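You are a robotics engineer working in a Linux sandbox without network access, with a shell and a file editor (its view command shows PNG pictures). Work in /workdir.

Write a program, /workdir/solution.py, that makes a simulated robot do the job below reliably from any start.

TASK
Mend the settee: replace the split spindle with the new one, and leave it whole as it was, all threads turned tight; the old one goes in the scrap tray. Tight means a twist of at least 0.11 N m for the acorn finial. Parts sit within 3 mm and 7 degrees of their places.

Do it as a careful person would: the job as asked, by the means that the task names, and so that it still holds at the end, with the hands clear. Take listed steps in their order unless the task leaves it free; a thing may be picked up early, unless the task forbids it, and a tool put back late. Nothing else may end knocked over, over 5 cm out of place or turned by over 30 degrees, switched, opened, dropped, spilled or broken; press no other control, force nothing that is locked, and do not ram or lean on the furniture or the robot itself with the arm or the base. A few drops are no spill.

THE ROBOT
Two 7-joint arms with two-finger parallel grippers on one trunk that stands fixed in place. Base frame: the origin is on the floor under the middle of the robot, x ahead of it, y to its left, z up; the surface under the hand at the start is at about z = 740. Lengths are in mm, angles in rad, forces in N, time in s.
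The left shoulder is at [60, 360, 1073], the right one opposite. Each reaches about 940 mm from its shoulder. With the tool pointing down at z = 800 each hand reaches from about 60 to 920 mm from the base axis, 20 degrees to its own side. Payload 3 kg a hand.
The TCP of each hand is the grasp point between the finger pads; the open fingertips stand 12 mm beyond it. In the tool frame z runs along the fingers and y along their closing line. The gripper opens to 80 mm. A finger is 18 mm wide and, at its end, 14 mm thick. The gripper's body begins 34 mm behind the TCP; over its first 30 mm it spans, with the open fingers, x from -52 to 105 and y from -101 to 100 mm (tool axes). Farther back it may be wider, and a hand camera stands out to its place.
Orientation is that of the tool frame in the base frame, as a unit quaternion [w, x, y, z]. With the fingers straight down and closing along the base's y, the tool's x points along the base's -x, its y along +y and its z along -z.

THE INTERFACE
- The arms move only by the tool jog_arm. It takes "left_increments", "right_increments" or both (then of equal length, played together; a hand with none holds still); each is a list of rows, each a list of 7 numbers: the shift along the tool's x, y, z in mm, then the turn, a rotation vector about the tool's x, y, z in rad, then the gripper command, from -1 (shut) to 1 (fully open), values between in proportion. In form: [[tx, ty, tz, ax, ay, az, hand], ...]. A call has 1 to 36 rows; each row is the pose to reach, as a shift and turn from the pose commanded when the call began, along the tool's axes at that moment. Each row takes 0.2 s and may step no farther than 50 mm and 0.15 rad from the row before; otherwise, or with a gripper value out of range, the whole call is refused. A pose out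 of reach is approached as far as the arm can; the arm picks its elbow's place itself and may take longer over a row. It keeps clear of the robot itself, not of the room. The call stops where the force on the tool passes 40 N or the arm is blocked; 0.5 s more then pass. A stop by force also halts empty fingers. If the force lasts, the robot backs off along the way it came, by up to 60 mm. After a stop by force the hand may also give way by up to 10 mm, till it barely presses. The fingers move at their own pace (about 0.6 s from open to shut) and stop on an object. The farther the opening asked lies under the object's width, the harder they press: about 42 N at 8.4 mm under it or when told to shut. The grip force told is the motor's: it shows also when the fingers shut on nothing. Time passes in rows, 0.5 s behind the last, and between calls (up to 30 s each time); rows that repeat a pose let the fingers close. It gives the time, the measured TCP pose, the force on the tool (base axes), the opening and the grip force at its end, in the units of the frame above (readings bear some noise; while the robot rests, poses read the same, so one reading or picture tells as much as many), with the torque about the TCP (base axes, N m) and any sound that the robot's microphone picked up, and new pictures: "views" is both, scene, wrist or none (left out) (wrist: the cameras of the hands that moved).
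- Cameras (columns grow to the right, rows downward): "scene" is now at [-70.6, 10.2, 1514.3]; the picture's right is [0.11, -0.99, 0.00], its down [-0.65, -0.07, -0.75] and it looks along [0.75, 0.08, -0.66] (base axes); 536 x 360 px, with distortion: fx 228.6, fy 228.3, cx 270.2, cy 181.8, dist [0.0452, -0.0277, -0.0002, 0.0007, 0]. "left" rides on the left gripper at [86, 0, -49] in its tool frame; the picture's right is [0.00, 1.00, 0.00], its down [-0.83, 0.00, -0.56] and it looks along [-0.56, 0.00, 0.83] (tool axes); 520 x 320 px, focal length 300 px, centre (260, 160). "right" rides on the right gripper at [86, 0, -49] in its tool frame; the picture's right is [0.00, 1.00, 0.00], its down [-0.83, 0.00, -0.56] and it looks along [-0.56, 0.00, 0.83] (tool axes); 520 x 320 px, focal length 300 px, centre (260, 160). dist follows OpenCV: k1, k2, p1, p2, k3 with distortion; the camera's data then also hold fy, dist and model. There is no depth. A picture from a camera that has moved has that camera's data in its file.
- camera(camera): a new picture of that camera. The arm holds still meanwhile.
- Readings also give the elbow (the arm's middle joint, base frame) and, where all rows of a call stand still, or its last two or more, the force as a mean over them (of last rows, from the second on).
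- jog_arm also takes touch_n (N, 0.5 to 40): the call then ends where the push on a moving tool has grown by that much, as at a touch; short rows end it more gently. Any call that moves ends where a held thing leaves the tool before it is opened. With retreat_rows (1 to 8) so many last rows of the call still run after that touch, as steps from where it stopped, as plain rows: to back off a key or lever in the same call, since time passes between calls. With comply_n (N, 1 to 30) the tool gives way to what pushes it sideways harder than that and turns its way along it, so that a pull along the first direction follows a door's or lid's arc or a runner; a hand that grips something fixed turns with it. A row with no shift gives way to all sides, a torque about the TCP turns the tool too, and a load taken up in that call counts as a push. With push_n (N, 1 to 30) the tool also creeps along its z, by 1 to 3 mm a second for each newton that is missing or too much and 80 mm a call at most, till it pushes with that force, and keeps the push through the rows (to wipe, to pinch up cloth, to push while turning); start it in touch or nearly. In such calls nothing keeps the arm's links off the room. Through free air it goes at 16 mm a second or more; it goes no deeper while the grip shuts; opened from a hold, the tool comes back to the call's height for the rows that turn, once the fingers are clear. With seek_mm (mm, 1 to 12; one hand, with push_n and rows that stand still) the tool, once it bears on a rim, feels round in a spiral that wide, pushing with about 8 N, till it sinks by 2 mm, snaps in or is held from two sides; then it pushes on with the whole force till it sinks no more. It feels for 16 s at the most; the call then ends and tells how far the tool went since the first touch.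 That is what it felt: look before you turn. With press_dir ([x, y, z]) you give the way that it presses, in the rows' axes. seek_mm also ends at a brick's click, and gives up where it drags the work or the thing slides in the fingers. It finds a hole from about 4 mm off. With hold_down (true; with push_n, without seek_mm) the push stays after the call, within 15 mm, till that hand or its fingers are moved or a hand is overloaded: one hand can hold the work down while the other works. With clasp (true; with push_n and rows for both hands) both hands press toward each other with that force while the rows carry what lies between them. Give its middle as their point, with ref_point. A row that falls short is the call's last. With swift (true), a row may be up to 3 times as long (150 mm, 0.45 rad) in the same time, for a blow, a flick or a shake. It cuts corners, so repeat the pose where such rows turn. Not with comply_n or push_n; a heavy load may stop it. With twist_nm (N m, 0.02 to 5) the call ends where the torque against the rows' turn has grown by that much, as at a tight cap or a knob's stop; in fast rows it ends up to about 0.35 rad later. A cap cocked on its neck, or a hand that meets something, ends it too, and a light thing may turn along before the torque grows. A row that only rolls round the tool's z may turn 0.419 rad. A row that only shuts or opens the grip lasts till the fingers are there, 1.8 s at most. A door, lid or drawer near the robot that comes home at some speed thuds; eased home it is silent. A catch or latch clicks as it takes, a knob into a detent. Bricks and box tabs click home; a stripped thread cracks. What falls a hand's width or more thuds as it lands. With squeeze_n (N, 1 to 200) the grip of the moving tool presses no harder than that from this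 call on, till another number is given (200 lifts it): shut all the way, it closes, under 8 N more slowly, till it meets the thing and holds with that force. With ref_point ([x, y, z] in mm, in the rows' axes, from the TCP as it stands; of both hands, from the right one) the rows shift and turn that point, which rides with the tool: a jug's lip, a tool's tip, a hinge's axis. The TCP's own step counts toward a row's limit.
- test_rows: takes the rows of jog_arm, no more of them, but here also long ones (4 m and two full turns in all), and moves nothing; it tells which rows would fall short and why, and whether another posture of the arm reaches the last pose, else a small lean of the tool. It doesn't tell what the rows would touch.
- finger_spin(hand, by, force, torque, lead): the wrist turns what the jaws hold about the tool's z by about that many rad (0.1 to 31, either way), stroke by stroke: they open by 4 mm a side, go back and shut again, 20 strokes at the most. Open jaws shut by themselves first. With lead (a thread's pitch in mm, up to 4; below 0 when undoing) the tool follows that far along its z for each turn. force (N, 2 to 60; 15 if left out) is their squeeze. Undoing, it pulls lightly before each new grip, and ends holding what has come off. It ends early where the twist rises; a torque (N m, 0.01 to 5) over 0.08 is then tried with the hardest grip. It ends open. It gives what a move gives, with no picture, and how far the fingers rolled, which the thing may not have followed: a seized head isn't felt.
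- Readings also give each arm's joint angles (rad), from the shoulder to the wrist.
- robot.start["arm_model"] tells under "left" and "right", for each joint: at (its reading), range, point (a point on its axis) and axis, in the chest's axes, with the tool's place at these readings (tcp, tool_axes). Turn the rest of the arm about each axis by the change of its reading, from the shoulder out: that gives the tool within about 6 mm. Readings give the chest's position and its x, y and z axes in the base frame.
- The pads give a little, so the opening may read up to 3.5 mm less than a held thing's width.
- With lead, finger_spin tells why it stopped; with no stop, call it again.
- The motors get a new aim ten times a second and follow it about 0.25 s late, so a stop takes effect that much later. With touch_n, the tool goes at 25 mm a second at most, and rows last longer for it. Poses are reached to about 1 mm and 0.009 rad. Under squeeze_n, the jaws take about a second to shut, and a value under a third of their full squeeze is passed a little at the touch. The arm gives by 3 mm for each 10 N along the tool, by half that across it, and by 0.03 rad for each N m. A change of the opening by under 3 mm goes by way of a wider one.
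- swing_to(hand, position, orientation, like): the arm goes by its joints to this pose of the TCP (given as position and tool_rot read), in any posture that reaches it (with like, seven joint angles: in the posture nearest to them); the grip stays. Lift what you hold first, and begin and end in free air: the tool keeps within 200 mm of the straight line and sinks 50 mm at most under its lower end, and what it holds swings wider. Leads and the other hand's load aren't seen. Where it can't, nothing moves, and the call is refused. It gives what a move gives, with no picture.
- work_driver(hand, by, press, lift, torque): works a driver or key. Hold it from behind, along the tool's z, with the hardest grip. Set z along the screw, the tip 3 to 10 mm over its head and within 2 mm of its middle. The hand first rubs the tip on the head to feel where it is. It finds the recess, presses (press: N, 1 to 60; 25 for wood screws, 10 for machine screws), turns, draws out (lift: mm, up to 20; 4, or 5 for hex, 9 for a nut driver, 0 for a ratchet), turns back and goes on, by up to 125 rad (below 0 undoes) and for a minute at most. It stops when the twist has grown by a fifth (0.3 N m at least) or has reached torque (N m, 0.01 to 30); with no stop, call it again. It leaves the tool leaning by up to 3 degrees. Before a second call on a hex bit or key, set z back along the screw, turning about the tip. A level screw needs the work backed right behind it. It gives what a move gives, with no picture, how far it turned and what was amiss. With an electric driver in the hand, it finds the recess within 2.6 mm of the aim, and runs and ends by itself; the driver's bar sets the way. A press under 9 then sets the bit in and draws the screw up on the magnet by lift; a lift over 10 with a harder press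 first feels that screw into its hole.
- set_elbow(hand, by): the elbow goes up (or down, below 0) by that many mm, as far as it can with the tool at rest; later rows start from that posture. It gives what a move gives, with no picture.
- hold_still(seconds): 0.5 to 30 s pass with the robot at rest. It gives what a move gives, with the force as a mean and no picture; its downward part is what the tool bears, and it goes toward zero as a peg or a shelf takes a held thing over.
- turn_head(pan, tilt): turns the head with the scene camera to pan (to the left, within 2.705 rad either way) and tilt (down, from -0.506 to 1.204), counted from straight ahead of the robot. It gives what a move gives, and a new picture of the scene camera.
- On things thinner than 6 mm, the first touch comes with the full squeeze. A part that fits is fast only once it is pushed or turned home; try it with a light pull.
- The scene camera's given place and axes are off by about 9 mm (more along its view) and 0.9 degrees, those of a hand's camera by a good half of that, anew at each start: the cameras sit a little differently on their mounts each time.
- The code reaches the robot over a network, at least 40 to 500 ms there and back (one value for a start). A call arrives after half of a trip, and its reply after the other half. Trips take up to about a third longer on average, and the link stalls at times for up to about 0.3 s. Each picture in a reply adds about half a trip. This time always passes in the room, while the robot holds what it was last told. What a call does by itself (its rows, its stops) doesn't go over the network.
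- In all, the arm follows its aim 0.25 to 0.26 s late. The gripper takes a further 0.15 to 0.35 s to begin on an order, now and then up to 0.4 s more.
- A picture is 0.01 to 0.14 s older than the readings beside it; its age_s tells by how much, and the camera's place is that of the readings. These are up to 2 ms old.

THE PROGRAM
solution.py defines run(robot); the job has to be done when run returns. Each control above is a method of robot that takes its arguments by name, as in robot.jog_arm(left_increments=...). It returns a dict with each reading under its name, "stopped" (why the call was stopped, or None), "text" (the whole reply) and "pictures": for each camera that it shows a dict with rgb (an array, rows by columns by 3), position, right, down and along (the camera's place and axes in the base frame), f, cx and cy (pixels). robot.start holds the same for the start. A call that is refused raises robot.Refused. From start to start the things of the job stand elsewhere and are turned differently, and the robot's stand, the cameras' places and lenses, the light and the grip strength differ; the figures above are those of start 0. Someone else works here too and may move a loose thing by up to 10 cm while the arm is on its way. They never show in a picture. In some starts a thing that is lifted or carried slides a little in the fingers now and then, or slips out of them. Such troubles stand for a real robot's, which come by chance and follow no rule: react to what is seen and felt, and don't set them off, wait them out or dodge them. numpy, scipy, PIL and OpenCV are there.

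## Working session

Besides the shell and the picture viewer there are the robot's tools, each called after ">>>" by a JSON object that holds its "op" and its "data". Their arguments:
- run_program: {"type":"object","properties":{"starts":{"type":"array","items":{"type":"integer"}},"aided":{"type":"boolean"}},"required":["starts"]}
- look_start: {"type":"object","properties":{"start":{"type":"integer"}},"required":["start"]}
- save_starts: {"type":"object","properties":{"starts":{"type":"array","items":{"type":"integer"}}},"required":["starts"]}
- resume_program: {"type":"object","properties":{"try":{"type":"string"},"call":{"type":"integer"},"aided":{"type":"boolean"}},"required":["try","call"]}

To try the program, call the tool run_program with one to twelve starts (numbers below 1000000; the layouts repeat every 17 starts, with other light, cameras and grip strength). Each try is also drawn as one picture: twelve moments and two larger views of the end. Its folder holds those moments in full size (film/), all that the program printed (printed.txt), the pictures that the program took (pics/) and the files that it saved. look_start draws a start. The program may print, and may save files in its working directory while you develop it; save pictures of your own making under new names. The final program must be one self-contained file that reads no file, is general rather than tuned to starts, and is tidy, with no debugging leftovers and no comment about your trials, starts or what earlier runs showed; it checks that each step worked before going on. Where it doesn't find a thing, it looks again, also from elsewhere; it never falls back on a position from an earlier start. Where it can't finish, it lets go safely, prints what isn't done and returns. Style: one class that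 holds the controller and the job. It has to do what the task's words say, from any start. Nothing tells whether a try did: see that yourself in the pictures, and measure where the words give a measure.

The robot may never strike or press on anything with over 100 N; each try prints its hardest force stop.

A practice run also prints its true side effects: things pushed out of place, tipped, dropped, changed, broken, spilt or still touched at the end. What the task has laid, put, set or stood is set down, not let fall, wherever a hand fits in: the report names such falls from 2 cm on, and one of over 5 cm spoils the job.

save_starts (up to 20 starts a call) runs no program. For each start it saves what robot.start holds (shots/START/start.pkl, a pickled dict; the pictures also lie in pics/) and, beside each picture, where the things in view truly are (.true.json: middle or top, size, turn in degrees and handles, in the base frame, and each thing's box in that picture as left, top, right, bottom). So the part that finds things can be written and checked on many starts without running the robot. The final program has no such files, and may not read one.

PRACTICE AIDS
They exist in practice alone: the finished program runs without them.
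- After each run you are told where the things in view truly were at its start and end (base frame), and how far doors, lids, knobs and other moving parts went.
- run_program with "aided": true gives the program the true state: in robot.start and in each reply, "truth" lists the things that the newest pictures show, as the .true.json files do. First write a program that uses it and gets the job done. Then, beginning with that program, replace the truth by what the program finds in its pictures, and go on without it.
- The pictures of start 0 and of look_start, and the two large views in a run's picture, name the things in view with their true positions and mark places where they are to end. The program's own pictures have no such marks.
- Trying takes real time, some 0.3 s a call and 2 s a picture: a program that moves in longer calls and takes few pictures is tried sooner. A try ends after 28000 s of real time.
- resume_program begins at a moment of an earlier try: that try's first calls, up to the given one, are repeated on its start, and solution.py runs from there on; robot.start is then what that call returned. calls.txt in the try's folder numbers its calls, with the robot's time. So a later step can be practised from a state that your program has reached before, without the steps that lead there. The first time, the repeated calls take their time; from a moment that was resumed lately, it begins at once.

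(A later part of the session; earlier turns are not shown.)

```bash
cd /workdir; mkdir -p dev; cat > dev/base.py <<'EOF'
import numpy as np, cv2, pickle, time
from scipy.spatial.transform import Rotation as Rot

def quat_R(q): return Rot.from_quat([q[1],q[2],q[3],q[0]]).as_matrix()
def R_quat(R):
    q=Rot.from_matrix(R).as_quat(); return [float(q[3]),float(q[0]),float(q[1]),float(q[2])]
def Rz(a): return Rot.from_rotvec([0,0,a]).as_matrix()
def Ry(a): return Rot.from_rotvec([0,a,0]).as_matrix()
def Rx(a): return Rot.from_rotvec([a,0,0]).as_matrix()
DOWN=np.diag([-1.,1.,-1.])
CAM_P=np.array([86.,0,-49]); CAM_R=np.array([[0,1,0],[-0.8263,0,-0.5632],[-0.5632,0,0.8263]]).T
def down(yaw=0.,pitch=0.): return Rz(yaw)@Ry(-pitch)@DOWN
def cam_pose(target,dist,az,el):
    """tool pose so that the camera looks at target, heading az, el below the horizon"""
    R=down(az,np.radians(55.72)-el)
    al=R@CAM_R[:,2]
    c=np.array(target,float)-al*dist
    return c-R@CAM_P,R
class B:
    def __init__(s,robot):
        s.r=robot; s.last=robot.start; s.grip={'left':1.,'right':1.}; s.shots=[]
        for h in s.grip:
            o=s.last[h+'_opening']
            s.grip[h]=1. if o>78 else (-1. if s.last[h+'_finger_force']>3 else o/40-1)
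    def pose(s,h): return np.array(s.last[h+'_position'],float),quat_R(s.last[h+'_tool_rot'])
    def call(s,name,**k):
        s.last=getattr(s.r,name)(**k); return s.last
    def rows(s,h,p,R,step=40.,astep=0.14,grip=None):
        p0,R0=s.pose(h)
        d=R0.T@(np.array(p,float)-p0); rv=Rot.from_matrix(R0.T@R).as_rotvec()
        n=int(max(1,np.ceil(np.linalg.norm(d)/step),np.ceil(np.linalg.norm(rv)/astep)))
        g=s.grip[h] if grip is None else grip
        return [[*map(float,d*k/n),*map(float,rv*k/n),float(g)] for k in range(1,n+1)]
    def move(s,h,p,R=None,step=40.,astep=0.14,grip=None,hold=0,**k):
        if R is None: R=s.pose(h)[1]
        if grip is not None: s.grip[h]=grip
        while True:
            rows=s.rows(h,p,R,step,astep)
            rows+= [rows[-1]]*hold
            r=s.call('jog_arm',**{h+'_increments':rows[:36]},**k)
            if len(rows)<=36 or r['stopped']: break
        if r['stopped']: print('STOP',h,r['stopped'])
        return r
    def rel(s,h,d,**k):
        p,R=s.pose(h); return s.move(h,p+np.array(d,float),R,**k)
    def set_grip(s,h,g,n=1,**k):
        s.grip[h]=g
        return s.call('jog_arm',**{h+'_increments':[[0,0,0,0,0,0,float(g)]]*n},**k)
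    def shot(s,h,tag=''):
        r=s.r.camera(camera=h); pic=r['pictures'][h]
        s.shots.append(dict(tag=tag,pic=pic,hand=h,pose=s.pose(h) if h!='scene' else None,truth=r.get('truth')))
        return pic
    def save(s,name): pickle.dump(s.shots,open(name,'wb'))
    def show(s,h,tag=''):
        r=s.last
        print(f"[{r['time']:.1f}] {tag} p",r[h+'_position'],'F',r[h+'_wrist_force'],'T',r[h+'_ft_torque'],'op',r[h+'_opening'],'gf',r[h+'_finger_force'],'stop',r['stopped'])
EOF
cat > dev/e1.py <<'EOF'
def run(robot):
    import os
    print(os.getcwd(), os.listdir('.'))
    b=B(robot)
    T=robot.start['truth']; print(type(T)); 
    th=T if isinstance(T,list) else T['things']
    seat=[t for t in th if t['name']=='settee seat'][0]
    c=np.array(seat['centre']); a=np.radians(seat['yaw'])
    W=lambda x,y,z: np.array([*(c+Rz(a)@np.array([x,y,0]))[:2],z])
    az=a+np.pi/2
    p,R=cam_pose([930,170,890],300,0,np.radians(25))
    r=b.move('left',p+[0,0,80],R); print(r['text'])
    b.move('left',p,R); b.shot('left','sheet')
    b.move('left',[500,330,1150],down())
    h='right'
    for tgt,d,aa,el in [(W(0,0,880),380,az,0.7),(W(105,-40,850),190,az,0.5),(W(105,40,920),220,az+0.5,0.5),(W(105,0,880),240,az+1.3,0.4),(W(105,0,880),240,az+0.3,1.5)]:
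        p,R=cam_pose(tgt,d,aa,el)
        p0,_=b.pose(h)
        b.move(h,[p0[0],p0[1],1120]); b.move(h,[p[0],p[1],1120],R); b.move(h,p,R); b.show(h); b.shot(h)
    b.save('shots.pkl')
EOF
cat > mk.sh <<'EOF'
#!/bin/bash
cat "$@" > /workdir/solution.py
EOF
chmod +x mk.sh; ./mk.sh dev/base.py dev/e1.py
```

```text
(no output)
```

>>> {"op": "run_program", "data": {"starts": [4], "aided": true}}

```text
start 4: the program ran to its end; ended at 29 s after 24 calls; force stops 0; side effects: none; picture: runs/002_start4/film.png
truly, at the start (base frame, mm): settee seat middle [477.0, 6.0, 851.0], turned -90.0 degrees; long back rod middle [517.0, 68.0, 878.0], turned -90.0 degrees; long back rod middle [517.0, 26.0, 878.0], turned -90.0 degrees; long back rod middle [516.0, -16.0, 878.0], turned -90.0 degrees; long back rod middle [516.0, -58.0, 878.0], turned -90.0 degrees; spindle middle [437.0, 111.0, 847.0], turned -90.0 degrees; spindle middle [687.0, 78.0, 774.0], turned 32.0 degrees; arm rest middle [477.0, 111.0, 876.0], turned -90.0 degrees; post bobbin middle [517.0, 110.0, 907.0], turned -90.0 degrees; arm rest middle [476.0, -99.0, 876.0], turned -90.0 degrees; post bobbin middle [516.0, -100.0, 907.0], turned -90.0 degrees; crest rail middle [516.0, 5.0, 943.0], turned -90.0 degrees; acorn finial middle [517.0, 110.0, 972.0], turned -90.0 degrees; acorn finial middle [516.0, -100.0, 972.0], turned -90.0 degrees; split spindle middle [436.0, -99.0, 847.0], turned -90.0 degrees; doll scrap tray top [693.0, -96.0, 744.0], turned -31.0 degrees
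truly, at the end (base frame, mm): settee seat middle [477.0, 6.0, 851.0], turned -90.0 degrees; long back rod middle [517.0, 68.0, 878.0], turned -90.0 degrees; long back rod middle [517.0, 26.0, 878.0], turned -90.0 degrees; long back rod middle [516.0, -16.0, 878.0], turned -90.0 degrees; long back rod middle [516.0, -58.0, 878.0], turned -90.0 degrees; spindle middle [437.0, 111.0, 847.0], turned -90.0 degrees; arm rest middle [477.0, 111.0, 876.0], turned -90.0 degrees; post bobbin middle [517.0, 110.0, 907.0], turned -90.0 degrees; arm rest middle [476.0, -99.0, 876.0], turned -90.0 degrees; post bobbin middle [516.0, -100.0, 907.0], turned -90.0 degrees; crest rail middle [516.0, 5.0, 943.0], turned -90.0 degrees; acorn finial middle [517.0, 110.0, 972.0], turned -90.0 degrees; acorn finial middle [516.0, -100.0, 972.0], turned -90.0 degrees; split spindle middle [436.0, -99.0, 847.0], turned -90.0 degrees; doll scrap tray top [693.0, -96.0, 744.0], turned -31.0 degrees; scrap tray middle [693.0, -96.0, 752.0], turned -31.0 degrees
/workdir/runs/002_start4 ['.link', 'solution.py', 'printed.txt', 'pics']
<class 'list'>
time: 2.5
left_position: [756.7, 172.4, 1098.2]
left_tool_rot: [0.264, 0.001, 0.965, -0.002]
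left_wrist_force: [0.8, -0.3, 0.0]
left_ft_torque: [0.0, 0.0, 0.0]
left_opening: 79.9
left_finger_force: 0.1
left_joint angles: [0.166, 0.291, 0.119, 1.792, -0.318, 0.562, 0.494]
left_elbow: [226.7, 321.0, 1351.0]
right_position: [510.3, -259.1, 1153.4]
right_tool_rot: [0.0, 0.0, 1.0, 0.0]
right_wrist_force: [0.2, -0.2, -0.2]
right_ft_torque: [-0.01, 0.0, -0.01]
right_opening: 79.9
right_finger_force: 0.2
right_joint angles: [0.099, -0.311, 0.108, 2.189, 0.035, 1.262, 0.19]
right_elbow: [41.7, -354.8, 1398.9]
left joints allow a turn about the tool's z of: [4.363, -1.745]
chest position: [0.0, 0.2, 1073.0]
chest axes: [[1.0, 0.0, 0.0], [0.0, 1.0, 0.0], [0.0, 0.0, 1.0]]
head pan, tilt: [0.044, 0.848]
[10.8]  p [282.2, 5.2, 1100.2] F [-0.1, 0.1, 0.9] T [0.0, -0.01, 0.01] op 79.9 gf 0.0 stop None
[14.7]  p [371.0, -99.9, 939.4] F [-0.6, -0.2, 0.0] T [-0.01, -0.03, 0.02] op 79.9 gf 0.1 stop None
[18.9]  p [434.4, -144.1, 1021.3] F [0.5, 0.8, -0.1] T [0.0, -0.02, 0.01] op 79.9 gf 0.0 stop None
[23.4]  p [444.4, -218.2, 980.9] F [-1.0, 0.0, 1.1] T [-0.01, -0.01, -0.03] op 79.9 gf 0.0 stop None
[28.8]  p [508.1, -88.6, 1034.7] F [0.7, 0.0, -0.6] T [0.0, 0.0, 0.03] op 79.9 gf 0.1 stop None
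```

```bash
cd /workdir; ls runs/002_start4 runs/002_start4/pics; cat runs/002_start4/calls.txt | head -5; cat > sheet.py <<'EOF'
import sys,pickle,cv2,numpy as np,glob
# usage: sheet.py rundir scale cols idx...
d=sys.argv[1]; sc=float(sys.argv[2]); cols=int(sys.argv[3])
fs=sorted(glob.glob(d+'/pics/*.png'))
if len(sys.argv)>4: fs=[f for k in sys.argv[4:] for f in fs if f.split('/')[-1].startswith(k)]
ims=[]
for f in fs:
    im=cv2.imread(f); im=cv2.resize(im,(520,320)) if im.shape[1]!=520 else im
    im=cv2.resize(im,None,fx=sc,fy=sc,interpolation=cv2.INTER_CUBIC)
    cv2.putText(im,f.split('/')[-1][:-4],(4,14),0,0.5,(0,0,255),1); ims.append(im)
while len(ims)%cols: ims.append(ims[0]*0)
cv2.imwrite('v/s.png',np.vstack([np.hstack(ims[i:i+cols]) for i in range(0,len(ims),cols)]))
print(len(fs))
EOF
python3 sheet.py runs/002_start4 1.6 2
```

```text
runs/002_start4:
calls.txt
film
film.png
pics
printed.txt
shots.pkl
solution.py

runs/002_start4/pics:
000_left.json
000_left.png
000_right.json
000_right.png
000_scene.json
000_scene.png
003_left.json
003_left.png
009_right.json
009_right.png
014_right.json
014_right.png
019_right.json
019_right.png
023_right.json
023_right.png
028_right.json
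028_right.png
1 2.5 s jog_arm
2 3.7 s jog_arm
3 3.7 s camera
4 6.9 s jog_arm
5 7.7 s jog_arm
9
```

View /workdir/v/s.png

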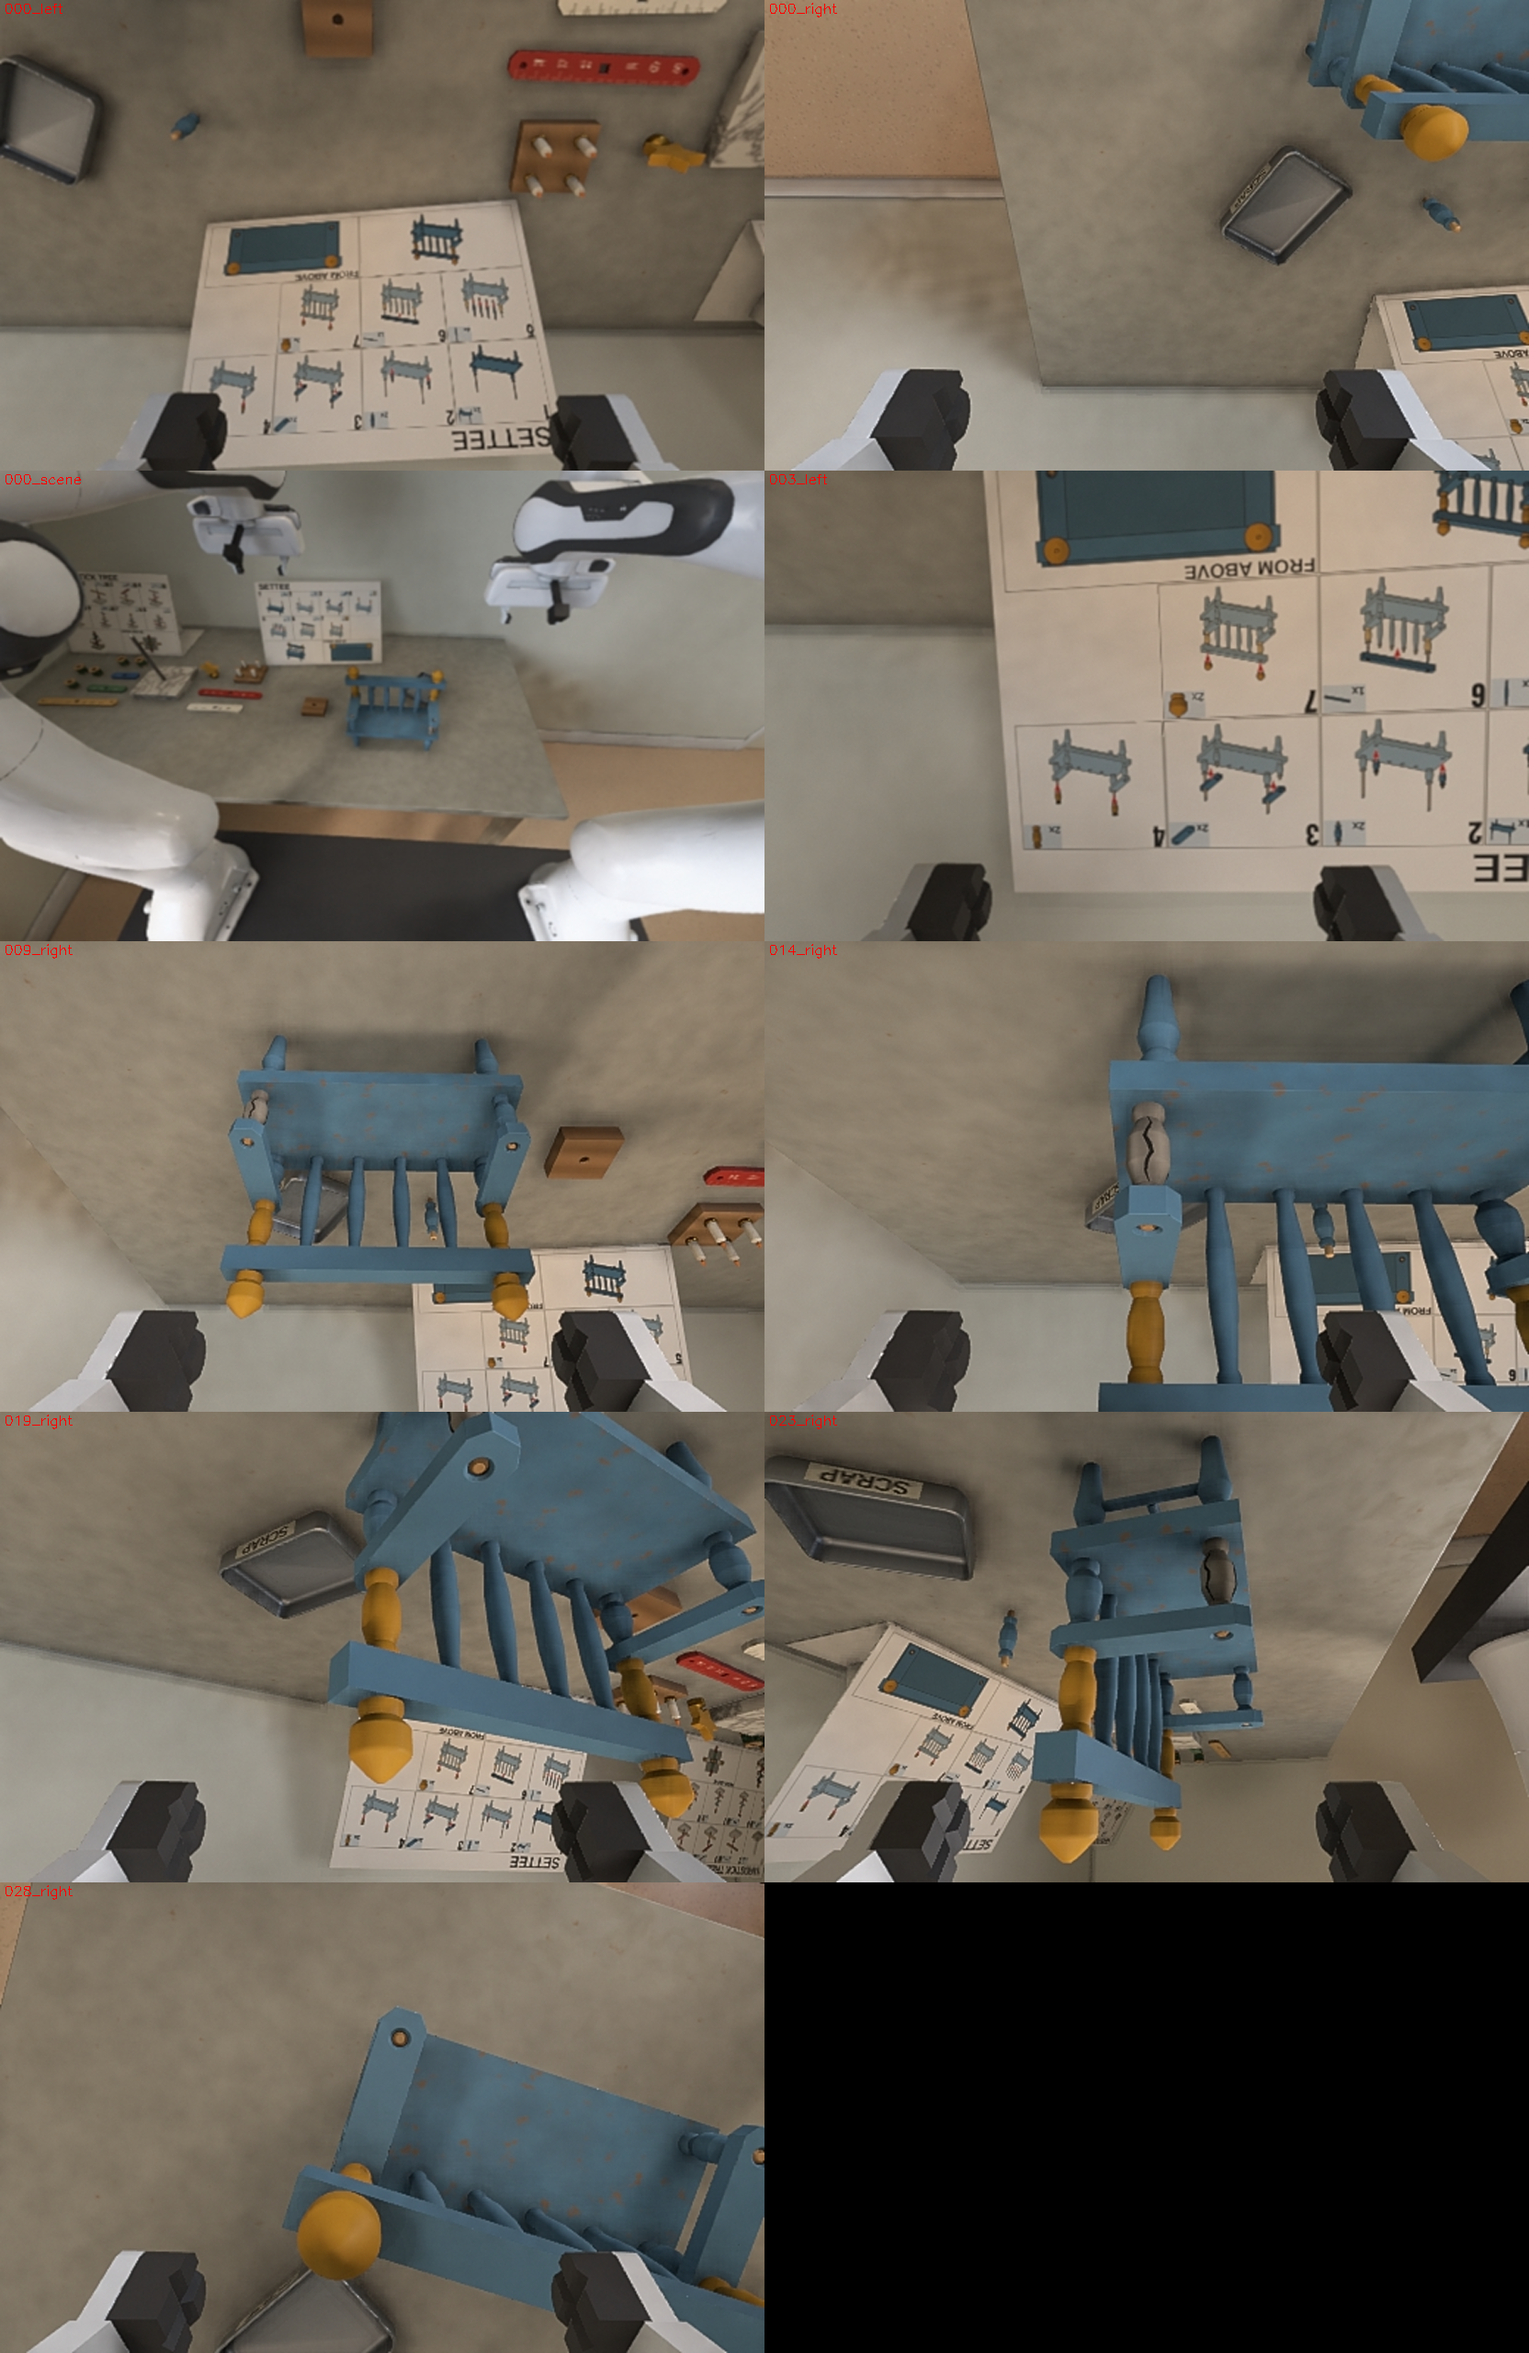

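```bash
cd /workdir; cat > dev/e2.py <<'EOF'
def run(robot):
    b=B(robot)
    th=robot.start['truth']
    print([t for t in th if t['name']=='acorn finial'])
    W=lambda x,y,z: np.array([476.6+y,5.5-x,z])
    h='right'
    F=W(105,40,974)
    b.move(h,F+[0,0,60],down(0)); b.move(h,F+[0,0,60],down(0),views='wrist'); 
    b.move(h,F,down(0),step=15,grip=0.2); b.show(h); b.shot(h)
    b.set_grip(h,-1,squeeze_n=15); b.show(h,'gripped'); b.shot(h)
    for i in range(3):
        r=b.call('finger_spin',hand=h,by=-6.28,lead=-2.0,force=25)
        print(r['text'].split('left_position')[0], r['text'].split('head pan')[1]); b.show(h)
        print({k:v for k,v in r.items() if k not in ('text','truth','pictures') and not k.startswith('left')})
        b.shot(h); print([t for t in b.shots[-1]['truth'] if t['name'] in('acorn finial','settee seat')])
    b.save('shots.pkl')
EOF
./mk.sh dev/base.py dev/e2.py
```

```text
(no output)
```

>>> {"op": "run_program", "data": {"starts": [4], "aided": true}}

```text
start 4: the program ran to its end; ended at 106 s after 12 calls; force stops 0; side effects: none; picture: runs/003_start4/film.png
truly, at the start (base frame, mm): settee seat middle [477.0, 6.0, 851.0], turned -90.0 degrees; long back rod middle [517.0, 68.0, 878.0], turned -90.0 degrees; long back rod middle [517.0, 26.0, 878.0], turned -90.0 degrees; long back rod middle [516.0, -16.0, 878.0], turned -90.0 degrees; long back rod middle [516.0, -58.0, 878.0], turned -90.0 degrees; spindle middle [437.0, 111.0, 847.0], turned -90.0 degrees; spindle middle [687.0, 78.0, 774.0], turned 32.0 degrees; arm rest middle [477.0, 111.0, 876.0], turned -90.0 degrees; post bobbin middle [517.0, 110.0, 907.0], turned -90.0 degrees; arm rest middle [476.0, -99.0, 876.0], turned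 -90.0 degrees; post bobbin middle [516.0, -100.0, 907.0], turned -90.0 degrees; crest rail middle [516.0, 5.0, 943.0], turned -90.0 degrees; acorn finial middle [517.0, 110.0, 972.0], turned -90.0 degrees; acorn finial middle [516.0, -100.0, 972.0], turned -90.0 degrees; split spindle middle [436.0, -99.0, 847.0], turned -90.0 degrees; doll scrap tray top [693.0, -96.0, 744.0], turned -31.0 degrees
truly, at the end (base frame, mm): settee seat middle [475.0, 6.0, 851.0], turned -88.0 degrees; long back rod middle [513.0, 69.0, 878.0], turned -88.0 degrees; long back rod middle [514.0, 27.0, 878.0], turned -88.0 degrees; long back rod middle [515.0, -14.0, 878.0], turned -88.0 degrees; long back rod middle [516.0, -56.0, 878.0], turned -88.0 degrees; spindle middle [432.0, 109.0, 847.0], turned -88.0 degrees; spindle middle [687.0, 78.0, 774.0], turned 32.0 degrees; arm rest middle [472.0, 110.0, 876.0], turned -88.0 degrees; post bobbin middle [512.0, 111.0, 907.0], turned -88.0 degrees; arm rest middle [477.0, -100.0, 876.0], turned -89.0 degrees; post bobbin middle [517.0, -99.0, 907.0], turned -89.0 degrees; crest rail middle [515.0, 6.0, 943.0], turned -88.0 degrees; acorn finial middle [512.0, 112.0, 972.0], turned -88.0 degrees; acorn finial middle [517.0, -98.0, 976.0], turned -90.0 degrees; split spindle middle [438.0, -101.0, 847.0], turned -88.0 degrees; doll scrap tray top [693.0, -96.0, 744.0], turned -31.0 degrees
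ame': 'acorn finial', 'centre': [516.0, -98.0, 973.0], 'size': [28.0, 28.0, 35.0], 'yaw': -90.0, 'tilt': 0, 'foot_top_z': [956.0, 991.0]}]
time: 72.0
 , tilt: [0.044, 0.848]
fingers rolled: -6.283
strokes: 3
[72.0]  p [516.2, -98.1, 976.7] F [-0.5, -0.1, -1.4] T [-0.02, 0.02, 0.0] op 42.0 gf 0.1 stop None
{'stopped': None, 'time': 72.0, 'right_position': [516.2, -98.1, 976.7], 'right_tool_rot': [0.004, 1.0, -0.013, -0.002], 'right_wrist_force': [-0.5, -0.1, -1.4], 'right_mean force': [-0.27, 0.1, 0.05], 'right_ft_torque': [-0.02, 0.02, 0.0], 'right_opening': 42.0, 'right_finger_force': 0.1, 'right_joint angles': [0.159, 0.063, 0.367, 2.255, -0.038, 0.834, -2.567], 'right_elbow': [150.4, -316.1, 1382.0], 'chest position': [0.0, 0.2, 1073.0], 'chest axes': [[1.0, 0.0, 0.0], [0.0, 1.0, 0.0], [0.0, 0.0, 1.0]], 'head pan, tilt': [0.044, 0.848], 'fingers rolled': -6.283, 'strokes': 3}
[{'name': 'settee seat', 'centre': [474.0, 6.0, 851.0], 'size': [244.0, 112.0, 222.0], 'yaw': -89.0, 'tilt': 0, 'foot_top_z': [740.0, 962.0]}, {'name': 'acorn finial', 'centre': [512.0, 112.0, 972.0], 'size': [28.0, 28.0, 35.0], 'yaw': -89.0, 'tilt': 0, 'foot_top_z': [954.0, 989.0]}, {'name': 'acorn finial', 'centre': [517.0, -98.0, 974.0], 'size': [28.0, 28.0, 35.0], 'yaw': -90.0, 'tilt': 0, 'foot_top_z': [957.0, 992.0]}]
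time: 106.0
 , tilt: [0.044, 0.848]
fingers rolled: -6.283
strokes: 3
[106.0]  p [517.4, -98.0, 978.5] F [0.4, 0.7, -0.2] T [0.02, 0.01, -0.03] op 42.0 gf 0.1 stop None
{'stopped': None, 'time': 106.0, 'right_position': [517.4, -98.0, 978.5], 'right_tool_rot': [0.003, 1.0, -0.01, 0.001], 'right_wrist_force': [0.4, 0.7, -0.2], 'right_mean force': [0.05, -0.31, -0.08], 'right_ft_torque': [0.02, 0.01, -0.03], 'right_opening': 42.0, 'right_finger_force': 0.1, 'right_joint angles': [0.166, 0.061, 0.358, 2.253, -0.037, 0.833, -2.573], 'right_elbow': [148.3, -314.5, 1386.1], 'chest position': [0.0, 0.2, 1073.0], 'chest axes': [[1.0, 0.0, 0.0], [0.0, 1.0, 0.0], [0.0, 0.0, 1.0]], 'head pan, tilt': [0.044, 0.848], 'fingers rolled': -6.283, 'strokes': 3}
[{'name': 'settee seat', 'centre': [475.0, 6.0, 851.0], 'size': [244.0, 112.0, 222.0], 'yaw': -88.0, 'tilt': 0, 'foot_top_z': [740.0, 962.0]}, {'name': 'acorn finial', 'centre': [512.0, 112.0, 972.0], 'size': [28.0, 28.0, 35.0], 'yaw': -88.0, 'tilt': 0, 'foot_top_z': [954.0, 989.0]}, {'name': 'acorn finial', 'centre': [517.0, -98.0, 976.0], 'size': [28.0, 28.0, 35.0], 'yaw': -90.0, 'tilt': 0, 'foot_top_z': [958.0, 993.0]}]
```

```bash
cd /workdir; cut -c1-260 runs/003_start4/printed.txt | head -14; python3 sheet.py runs/003_start4 1.3 2 002 004 006 012
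```

```text
[{'name': 'acorn finial', 'centre': [517.0, 110.0, 972.0], 'size': [28.0, 28.0, 35.0], 'yaw': -90.0, 'tilt': 0, 'foot_top_z': [954.0, 989.0]}, {'name': 'acorn finial', 'centre': [516.0, -100.0, 972.0], 'size': [28.0, 28.0, 35.0], 'yaw': -90.0, 'tilt': 0, 'foot
[4.0]  p [517.8, -98.3, 974.4] F [-0.2, -0.5, 0.7] T [-0.02, -0.04, 0.06] op 48.0 gf 0.1 stop None
[6.2] gripped p [517.4, -98.1, 974.4] F [1.3, -1.5, -0.6] T [0.01, 0.01, -0.07] op 27.4 gf 15.1 stop None
time: 38.4
 , tilt: [0.044, 0.848]
fingers rolled: -6.283
strokes: 4
[38.4]  p [517.3, -97.9, 975.8] F [0.8, 0.5, -1.2] T [-0.01, 0.0, -0.01] op 42.0 gf 0.0 stop None
{'stopped': None, 'time': 38.4, 'right_position': [517.3, -97.9, 975.8], 'right_tool_rot': [0.0, 1.0, -0.011, -0.002], 'right_wrist_force': [0.8, 0.5, -1.2], 'right_mean force': [0.27, 0.0, -0.07], 'right_ft_torque': [-0.01, 0.0, -0.01], 'right_opening': 42.0,
[{'name': 'settee seat', 'centre': [474.0, 6.0, 851.0], 'size': [244.0, 112.0, 222.0], 'yaw': -89.0, 'tilt': 0, 'foot_top_z': [740.0, 962.0]}, {'name': 'acorn finial', 'centre': [512.0, 112.0, 972.0], 'size': [28.0, 28.0, 35.0], 'yaw': -89.0, 'tilt': 0, 'foot_
time: 72.0
 , tilt: [0.044, 0.848]
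fingers rolled: -6.283
strokes: 3
2
```

View /workdir/v/s.png

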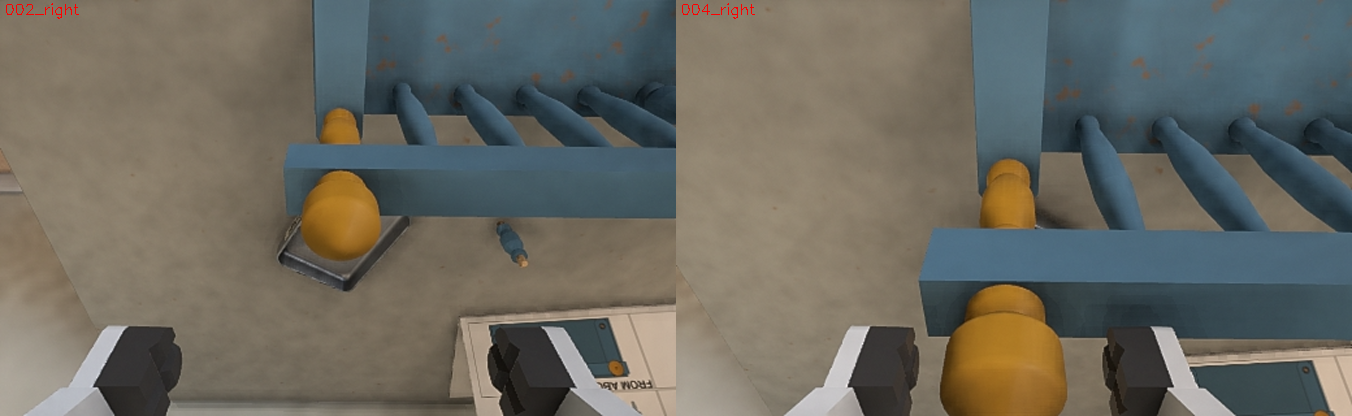

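```bash
cd /workdir; cat >> dev/base.py <<'EOF'
    def tr(s,h,*names,shot=True):
        if shot: s.shot(h)
        T=s.shots[-1]['truth'] if shot else s.last.get('truth')
        print('   ',[(t['name'],t.get('centre'),t['yaw'],t.get('tilt'),t.get('foot_top_z')) for t in T if t['name'] in names])
    def extra(s):
        known=('time','left_','right_','chest','head pan','left joints','right joints')
        print('   text:',[l for l in s.last['text'].split('\n') if not l.startswith(known)])
EOF
cat > dev/e3.py <<'EOF'
def run(robot):
    b=B(robot); h='right'
    for i in range(6):
        r=b.call('finger_spin',hand=h,by=-6.28,lead=-1.25,force=25)
        b.show(h); b.extra(); b.tr(h,'acorn finial')
        if r['right_opening']<32: break
    b.grip[h]=-1
    b.rel(h,[0,0,30],step=5); b.show(h); b.tr(h,'acorn finial')
    b.save('shots.pkl')
EOF
./mk.sh dev/base.py dev/e3.py; cat runs/003_start4/calls.txt
```

```text
1 1.6 s jog_arm
2 2.4 s jog_arm
3 4.0 s jog_arm
4 4.0 s camera
5 6.2 s jog_arm
6 6.3 s camera
7 38.4 s finger_spin
8 38.5 s camera
9 72.0 s finger_spin
10 72.1 s camera
11 106.0 s finger_spin
12 106.0 s camera
```

>>> {"op": "resume_program", "data": {"try": "003_start4", "call": 11, "aided": true}}

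```text
start 4: the program ran to its end; ended at 205 s after 8 calls; force stops 0; side effects: doll finial is still touched; picture: runs/004_start4/film.png
truly, at the start (base frame, mm): settee seat middle [477.0, 6.0, 851.0], turned -90.0 degrees; long back rod middle [517.0, 68.0, 878.0], turned -90.0 degrees; long back rod middle [517.0, 26.0, 878.0], turned -90.0 degrees; long back rod middle [516.0, -16.0, 878.0], turned -90.0 degrees; long back rod middle [516.0, -58.0, 878.0], turned -90.0 degrees; spindle middle [437.0, 111.0, 847.0], turned -90.0 degrees; spindle middle [687.0, 78.0, 774.0], turned 32.0 degrees; arm rest middle [477.0, 111.0, 876.0], turned -90.0 degrees; post bobbin middle [517.0, 110.0, 907.0], turned -90.0 degrees; arm rest middle [476.0, -99.0, 876.0], turned -90.0 degrees; post bobbin middle [516.0, -100.0, 907.0], turned -90.0 degrees; crest rail middle [516.0, 5.0, 943.0], turned -90.0 degrees; acorn finial middle [517.0, 110.0, 972.0], turned -90.0 degrees; acorn finial middle [516.0, -100.0, 972.0], turned -90.0 degrees; split spindle middle [436.0, -99.0, 847.0], turned -90.0 degrees; doll scrap tray top [693.0, -96.0, 744.0], turned -31.0 degrees
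truly, at the end (base frame, mm): settee seat middle [478.0, 7.0, 851.0], turned -89.0 degrees; long back rod middle [517.0, 70.0, 878.0], turned -89.0 degrees; long back rod middle [517.0, 28.0, 878.0], turned -89.0 degrees; long back rod middle [518.0, -14.0, 878.0], turned -89.0 degrees; long back rod middle [519.0, -56.0, 878.0], turned -89.0 degrees; spindle middle [436.0, 111.0, 847.0], turned -89.0 degrees; spindle middle [687.0, 78.0, 774.0], turned 32.0 degrees; arm rest middle [476.0, 111.0, 876.0], turned -89.0 degrees; post bobbin middle [516.0, 112.0, 907.0], turned -89.0 degrees; arm rest middle [479.0, -98.0, 876.0], turned -89.0 degrees; post bobbin middle [519.0, -98.0, 907.0], turned -89.0 degrees; crest rail middle [517.0, 7.0, 943.0], turned -89.0 degrees; acorn finial middle [516.0, 113.0, 972.0], turned -89.0 degrees; acorn finial middle [518.0, -98.0, 1015.0], turned -88.0 degrees; split spindle middle [439.0, -99.0, 847.0], turned -89.0 degrees; doll scrap tray top [693.0, -96.0, 744.0], turned -31.0 degrees
[138.5]  p [517.5, -97.7, 980.1] F [0.0, 0.2, -0.5] T [-0.01, -0.03, -0.02] op 41.9 gf 0.0 stop None
   text: ['fingers rolled: -6.283', 'strokes: 3']
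    [('acorn finial', [516.0, 112.0, 972.0], -90.0, 0, [954.0, 989.0]), ('acorn finial', [518.0, -98.0, 977.0], -89.0, 0, [959.0, 994.0])]
[171.9]  p [517.9, -97.3, 981.1] F [0.3, 0.3, -0.7] T [0.04, -0.05, 0.01] op 42.0 gf 0.1 stop None
   text: ['fingers rolled: -6.283', 'strokes: 3']
    [('acorn finial', [516.0, 113.0, 972.0], -89.0, 0, [954.0, 989.0]), ('acorn finial', [518.0, -97.0, 978.0], -89.0, 0, [961.0, 996.0])]
[203.3]  p [518.7, -97.3, 987.3] F [-0.1, 0.2, 0.7] T [0.02, -0.05, 0.04] op 27.0 gf 24.5 stop it has come off its thread and is still held
   text: ['fingers rolled: -6.283', 'strokes: 3', 'stopped: it has come off its thread and is still held']
    [('acorn finial', [516.0, 113.0, 972.0], -89.0, 0, [954.0, 989.0]), ('acorn finial', [519.0, -97.0, 985.0], -88.0, 1, [967.0, 1002.0])]
[205.2]  p [518.2, -97.9, 1017.5] F [-0.4, -0.5, -1.2] T [0.0, 0.02, -0.02] op 27.2 gf 16.3 stop None
    [('acorn finial', [516.0, 113.0, 972.0], -89.0, 0, [954.0, 989.0]), ('acorn finial', [518.0, -98.0, 1015.0], -88.0, 1, [997.0, 1033.0])]
```

```bash
cd /workdir; tail -4 runs/004_start4/calls.txt; cat > dev/e4.py <<'EOF'
def run(robot):
    b=B(robot); h='right'
    p,R=b.pose(h)
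    b.move(h,[450,-300,1040],R)
    b.move(h,[450,-300,775],R); b.show(h)
    b.move(h,[450,-300,750],R,step=3,touch_n=3); b.show(h)
    b.set_grip(h,0.2,3); b.tr(h,'acorn finial')
    b.move(h,[450,-300,1040],R)
    b.move(h,[450,-300,1040],down(1.5)); b.move(h,[450,-300,1040],down(0)); b.show(h)
    print(b.last['right_joint angles'])
    # look at the bare post
    p,R=cam_pose([518,-98,955],130,0,0.6); b.move(h,p+[0,0,40],R); b.move(h,p,R); b.tr(h,'acorn finial','settee seat')
    b.move(h,[450,-300,1080],down(0))
    h='left'
    F=np.array([516,112.5,974.])
    b.move(h,F+[0,0,60],down(0),grip=0.2);b.move(h,F+[0,0,60],down(0)); b.move(h,F,down(0),step=15)
    r=b.call('finger_spin',hand=h,by=-12.56,lead=-1.25,force=25); b.show(h); b.extra(); b.tr(h,'acorn finial','settee seat')
    b.grip[h]=0.2
    b.rel(h,[0,0,80]); b.rel(h,[0,200,0])
    b.save('shots.pkl')
EOF
./mk.sh dev/base.py dev/e4.py
```

```text
16 203.3 s finger_spin
17 203.4 s camera
18 205.2 s jog_arm
19 205.3 s camera
```

>>> {"op": "resume_program", "data": {"try": "004_start4", "call": 18, "aided": true}}

```text
start 4: the program ran to its end; ended at 306 s after 19 calls; force stops 0; side effects: none; picture: runs/005_start4/film.png
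truly, at the start (base frame, mm): settee seat middle [477.0, 6.0, 851.0], turned -90.0 degrees; long back rod middle [517.0, 68.0, 878.0], turned -90.0 degrees; long back rod middle [517.0, 26.0, 878.0], turned -90.0 degrees; long back rod middle [516.0, -16.0, 878.0], turned -90.0 degrees; long back rod middle [516.0, -58.0, 878.0], turned -90.0 degrees; spindle middle [437.0, 111.0, 847.0], turned -90.0 degrees; spindle middle [687.0, 78.0, 774.0], turned 32.0 degrees; arm rest middle [477.0, 111.0, 876.0], turned -90.0 degrees; post bobbin middle [517.0, 110.0, 907.0], turned -90.0 degrees; arm rest middle [476.0, -99.0, 876.0], turned -90.0 degrees; post bobbin middle [516.0, -100.0, 907.0], turned -90.0 degrees; crest rail middle [516.0, 5.0, 943.0], turned -90.0 degrees; acorn finial middle [517.0, 110.0, 972.0], turned -90.0 degrees; acorn finial middle [516.0, -100.0, 972.0], turned -90.0 degrees; split spindle middle [436.0, -99.0, 847.0], turned -90.0 degrees; doll scrap tray top [693.0, -96.0, 744.0], turned -31.0 degrees
truly, at the end (base frame, mm): settee seat middle [477.0, 8.0, 851.0], turned -90.0 degrees; long back rod middle [517.0, 71.0, 878.0], turned -90.0 degrees; long back rod middle [517.0, 29.0, 878.0], turned -90.0 degrees; long back rod middle [517.0, -13.0, 878.0], turned -89.0 degrees; long back rod middle [518.0, -54.0, 878.0], turned -89.0 degrees; spindle middle [437.0, 113.0, 847.0], turned -90.0 degrees; spindle middle [687.0, 78.0, 774.0], turned 32.0 degrees; arm rest middle [477.0, 113.0, 876.0], turned -89.0 degrees; post bobbin middle [517.0, 113.0, 907.0], turned -90.0 degrees; arm rest middle [478.0, -97.0, 876.0], turned -90.0 degrees; post bobbin middle [518.0, -97.0, 907.0], turned -90.0 degrees; crest rail middle [517.0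, 8.0, 943.0], turned -90.0 degrees; acorn finial middle [517.0, 113.0, 974.0], turned -90.0 degrees; acorn finial middle [450.0, -300.0, 757.0], turned -89.0 degrees; split spindle middle [438.0, -97.0, 847.0], turned -90.0 degrees; doll scrap tray top [693.0, -96.0, 744.0], turned -31.0 degrees
[210.2]  p [449.9, -297.0, 775.0] F [-0.3, -0.2, 0.0] T [0.02, 0.02, -0.01] op 27.2 gf 16.2 stop None
STOP right stopped in row 7 (right hand): the force on the tool changed by as much as was asked; the commanded pose now lies on the row's line, as far along as the tool got
[212.1]  p [449.1, -299.6, 760.8] F [-0.3, 0.2, 0.0] T [0.02, 0.01, 0.01] op 27.2 gf 16.2 stop stopped in row 7 (right hand): the force on the tool changed by as much as was asked; the commanded pose now lies on the row's line, as far along as the tool got
    [('acorn finial', [516.0, 112.0, 972.0], -90.0, 0, [954.0, 989.0]), ('acorn finial', [450.0, -300.0, 757.0], -89.0, 0, [740.0, 775.0])]
[221.7]  p [448.8, -300.8, 1039.9] F [0.3, -0.6, 0.3] T [-0.01, 0.01, 0.0] op 48.2 gf 0.1 stop None
[-0.496, -0.532, 0.621, 2.59, 0.351, 1.03, -0.136]
    [('settee seat', [476.0, 7.0, 851.0], -90.0, 0, [740.0, 962.0]), ('acorn finial', [516.0, 112.0, 972.0], -90.0, 0, [954.0, 989.0]), ('acorn finial', [450.0, -300.0, 757.0], -89.0, 0, [740.0, 775.0])]
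[302.8]  p [516.9, 113.1, 974.8] F [0.1, -0.3, 0.4] T [0.05, 0.01, 0.01] op 42.4 gf 0.1 stop None
   text: ['fingers rolled: -12.566', 'strokes: 6']
    [('settee seat', [477.0, 8.0, 851.0], -90.0, 0, [740.0, 962.0]), ('acorn finial', [517.0, 113.0, 974.0], -90.0, 0, [957.0, 992.0]), ('acorn finial', [450.0, -300.0, 757.0], -89.0, 0, [740.0, 775.0])]
```

```bash
cd /workdir; tail -2 runs/005_start4/calls.txt; cat > dev/e5.py <<'EOF'
def run(robot):
    b=B(robot); h='right'
    W=lambda x,y,z: np.array([477.6+y,8-x,z])
    G=W(105,-28,878)
    b.move(h,G+[0,0,150],down(0),grip=0.2); b.move(h,G+[0,0,40],down(0),hold=1); b.move(h,G,down(0),step=10,hold=1); b.show(h)
    b.set_grip(h,-1,squeeze_n=40); b.show(h); b.tr(h,'arm rest','settee seat')
    for i in range(8):
        b.move(h,G+[0,0,2*i+2],down(0),step=1,hold=3); b.show(h,i); print(b.last['right_mean force'])
        if i%2: b.tr(h,'arm rest','settee seat','crest rail','post bobbin','split spindle','long back rod')
    h='left'
    p,R=cam_pose(W(40,20,900),260,-0.9,0.35); b.move(h,p+[0,0,100],R); b.move(h,p,R); b.shot(h)
    b.save('shots.pkl')
EOF
./mk.sh dev/base.py dev/e5.py
```

```text
36 304.1 s jog_arm
37 306.4 s jog_arm
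```

>>> {"op": "resume_program", "data": {"try": "005_start4", "call": 37, "aided": true}}

```text
start 4: the program ran to its end; ended at 330 s after 20 calls; force stops 0; side effects: doll arm is still touched; picture: runs/006_start4/film.png
truly, at the start (base frame, mm): settee seat middle [477.0, 6.0, 851.0], turned -90.0 degrees; long back rod middle [517.0, 68.0, 878.0], turned -90.0 degrees; long back rod middle [517.0, 26.0, 878.0], turned -90.0 degrees; long back rod middle [516.0, -16.0, 878.0], turned -90.0 degrees; long back rod middle [516.0, -58.0, 878.0], turned -90.0 degrees; spindle middle [437.0, 111.0, 847.0], turned -90.0 degrees; spindle middle [687.0, 78.0, 774.0], turned 32.0 degrees; arm rest middle [477.0, 111.0, 876.0], turned -90.0 degrees; post bobbin middle [517.0, 110.0, 907.0], turned -90.0 degrees; arm rest middle [476.0, -99.0, 876.0], turned -90.0 degrees; post bobbin middle [516.0, -100.0, 907.0], turned -90.0 degrees; crest rail middle [516.0, 5.0, 943.0], turned -90.0 degrees; acorn finial middle [517.0, 110.0, 972.0], turned -90.0 degrees; acorn finial middle [516.0, -100.0, 972.0], turned -90.0 degrees; split spindle middle [436.0, -99.0, 847.0], turned -90.0 degrees; doll scrap tray top [693.0, -96.0, 744.0], turned -31.0 degrees
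truly, at the end (base frame, mm): settee seat middle [478.0, 6.0, 853.0], turned -89.0 degrees; long back rod middle [518.0, 69.0, 879.0], turned -90.0 degrees; long back rod middle [518.0, 28.0, 879.0], turned -89.0 degrees; long back rod middle [519.0, -14.0, 880.0], turned -89.0 degrees; long back rod middle [519.0, -57.0, 881.0], turned -89.0 degrees; spindle middle [437.0, 110.0, 847.0], turned -89.0 degrees; spindle middle [687.0, 78.0, 774.0], turned 32.0 degrees; arm rest middle [477.0, 111.0, 876.0], turned -89.0 degrees; post bobbin middle [517.0, 112.0, 907.0], turned -91.0 degrees; arm rest middle [479.0, -98.0, 893.0], turned -90.0 degrees; crest rail middle [518.0, 8.0, 952.0], turned -89.0 degrees; acorn finial middle [517.0, 113.0, 974.0], turned -89.0 degrees; acorn finial middle [450.0, -300.0, 757.0], turned -89.0 degrees; split spindle middle [439.0, -100.0, 851.0], turned -89.0 degrees; scrap tray middle [693.0, -96.0, 752.0], turned -31.0 degrees
 -90.0, 0, [813.0, 943.0]), ('long back rod', [517.0, -14.0, 878.0], -90.0, 0, [813.0, 943.0]), ('long back rod', [518.0, -56.0, 878.0], -89.0, 0, [813.0, 943.0]), ('arm rest', [476.0, 111.0, 876.0], -89.0, 0, [870.0, 882.0]), ('post bobbin', [516.0, 112.0, 907.0], -90.0, 0, [882.0, 932.0]), ('arm rest', [478.0, -98.0, 886.0], -90.0, 1, [880.0, 893.0]), ('post bobbin', [518.0, -98.0, 917.0], -90.0, 1, [892.0, 942.0]), ('crest rail', [517.0, 7.0, 948.0], -89.0, 3, [931.0, 965.0]), ('split spindle', [438.0, -98.0, 847.0], -90.0, 0, [813.0, 881.0])]
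[321.0] 4 p [449.6, -98.1, 887.8] F [0.2, 1.0, -2.4] T [0.04, 0.21, 0.04] op 25.2 gf 31.8 stop None
[-0.17, 0.12, -3.06]
[322.8] 5 p [449.7, -96.4, 889.7] F [-0.3, -1.2, -2.4] T [-0.01, 0.13, -0.08] op 25.2 gf 32.1 stop None
[0.35, -0.94, -1.89]
    [('settee seat', [478.0, 7.0, 852.0], -89.0, 1, [740.0, 965.0]), ('long back rod', [517.0, 71.0, 878.0], -89.0, 1, [813.0, 943.0]), ('long back rod', [518.0, 29.0, 879.0], -89.0, 1, [814.0, 944.0]), ('long back rod', [518.0, -12.0, 879.0], -89.0, 1, [814.0, 944.0]), ('long back rod', [519.0, -55.0, 880.0], -89.0, 1, [815.0, 945.0]), ('arm rest', [476.0, 112.0, 876.0], -89.0, 1, [870.0, 882.0]), ('post bobbin', [516.0, 113.0, 907.0], -89.0, 1, [882.0, 932.0]), ('arm rest', [479.0, -96.0, 890.0], -90.0, 1, [883.0, 896.0]), ('post bobbin', [519.0, -96.0, 920.0], -90.0, 1, [895.0, 946.0]), ('crest rail', [518.0, 9.0, 950.0], -89.0, 4, [931.0, 969.0]), ('split spindle', [439.0, -98.0, 849.0], -89.0, 1, [815.0, 884.0])]
[324.6] 6 p [450.0, -95.9, 892.0] F [-0.3, 0.3, -2.5] T [-0.01, 0.2, 0.01] op 25.2 gf 32.3 stop None
[-0.09, 0.24, -2.45]
[326.4] 7 p [449.7, -97.5, 893.5] F [-0.1, 0.1, -2.7] T [-0.02, 0.22, 0.06] op 25.2 gf 31.7 stop None
[-0.25, 0.69, -3.47]
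    [('settee seat', [478.0, 6.0, 854.0], -89.0, 1, [740.0, 967.0]), ('long back rod', [518.0, 70.0, 879.0], -90.0, 1, [814.0, 944.0]), ('long back rod', [518.0, 28.0, 880.0], -89.0, 1, [815.0, 945.0]), ('long back rod', [518.0, -13.0, 881.0], -89.0, 1, [816.0, 946.0]), ('long back rod', [519.0, -56.0, 882.0], -89.0, 1, [817.0, 947.0]), ('arm rest', [477.0, 111.0, 876.0], -89.0, 1, [869.0, 882.0]), ('post bobbin', [517.0, 113.0, 907.0], -90.0, 1, [882.0, 932.0]), ('arm rest', [479.0, -98.0, 893.0], -90.0, 1, [886.0, 900.0]), ('post bobbin', [519.0, -97.0, 924.0], -90.0, 2, [899.0, 949.0]), ('crest rail', [518.0, 9.0, 952.0], -89.0, 5, [931.0, 973.0]), ('split spindle', [439.0, -99.0, 852.0], -90.0, 1, [817.0, 886.0])]
```

```bash
cd /workdir; grep -v "^    \[(" runs/006_start4/printed.txt | cut -c1-200; ls runs/006_start4/pics | grep png | tail -2; python3 sheet.py runs/006_start4 2.2 1 $(ls runs/006_start4/pics | grep png | tail -1 | cut -c1-3)
```

```text
[309.4]  p [447.9, -97.0, 875.7] F [0.9, -0.6, 0.3] T [-0.02, 0.01, 0.0] op 48.2 gf 0.1 stop None
[311.2]  p [447.9, -97.1, 875.9] F [0.8, 0.6, -0.8] T [0.0, 0.0, -0.01] op 25.2 gf 31.9 stop None
[313.5] 0 p [449.6, -95.9, 879.5] F [-0.5, -0.6, -0.8] T [-0.01, 0.01, -0.1] op 25.2 gf 31.2 stop None
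[-0.23, -0.78, -0.4]
[315.4] 1 p [449.9, -96.9, 881.4] F [0.4, -0.3, -0.2] T [0.01, 0.05, 0.01] op 25.2 gf 32.1 stop None
[-0.03, -0.24, -0.76]
[317.3] 2 p [449.7, -96.9, 883.5] F [-0.7, 0.4, -1.2] T [0.01, 0.05, 0.01] op 25.2 gf 32.5 stop None
[-0.03, 0.33, -0.88]
[319.1] 3 p [449.0, -98.1, 886.1] F [-1.6, 0.8, -2.3] T [-0.01, 0.08, 0.03] op 25.2 gf 31.6 stop None
[-0.2, 0.52, -1.98]
[321.0] 4 p [449.6, -98.1, 887.8] F [0.2, 1.0, -2.4] T [0.04, 0.21, 0.04] op 25.2 gf 31.8 stop None
[-0.17, 0.12, -3.06]
[322.8] 5 p [449.7, -96.4, 889.7] F [-0.3, -1.2, -2.4] T [-0.01, 0.13, -0.08] op 25.2 gf 32.1 stop None
[0.35, -0.94, -1.89]
[324.6] 6 p [450.0, -95.9, 892.0] F [-0.3, 0.3, -2.5] T [-0.01, 0.2, 0.01] op 25.2 gf 32.3 stop None
[-0.09, 0.24, -2.45]
[326.4] 7 p [449.7, -97.5, 893.5] F [-0.1, 0.1, -2.7] T [-0.02, 0.22, 0.06] op 25.2 gf 31.7 stop None
[-0.25, 0.69, -3.47]
070_right.png
073_left.png
1
```

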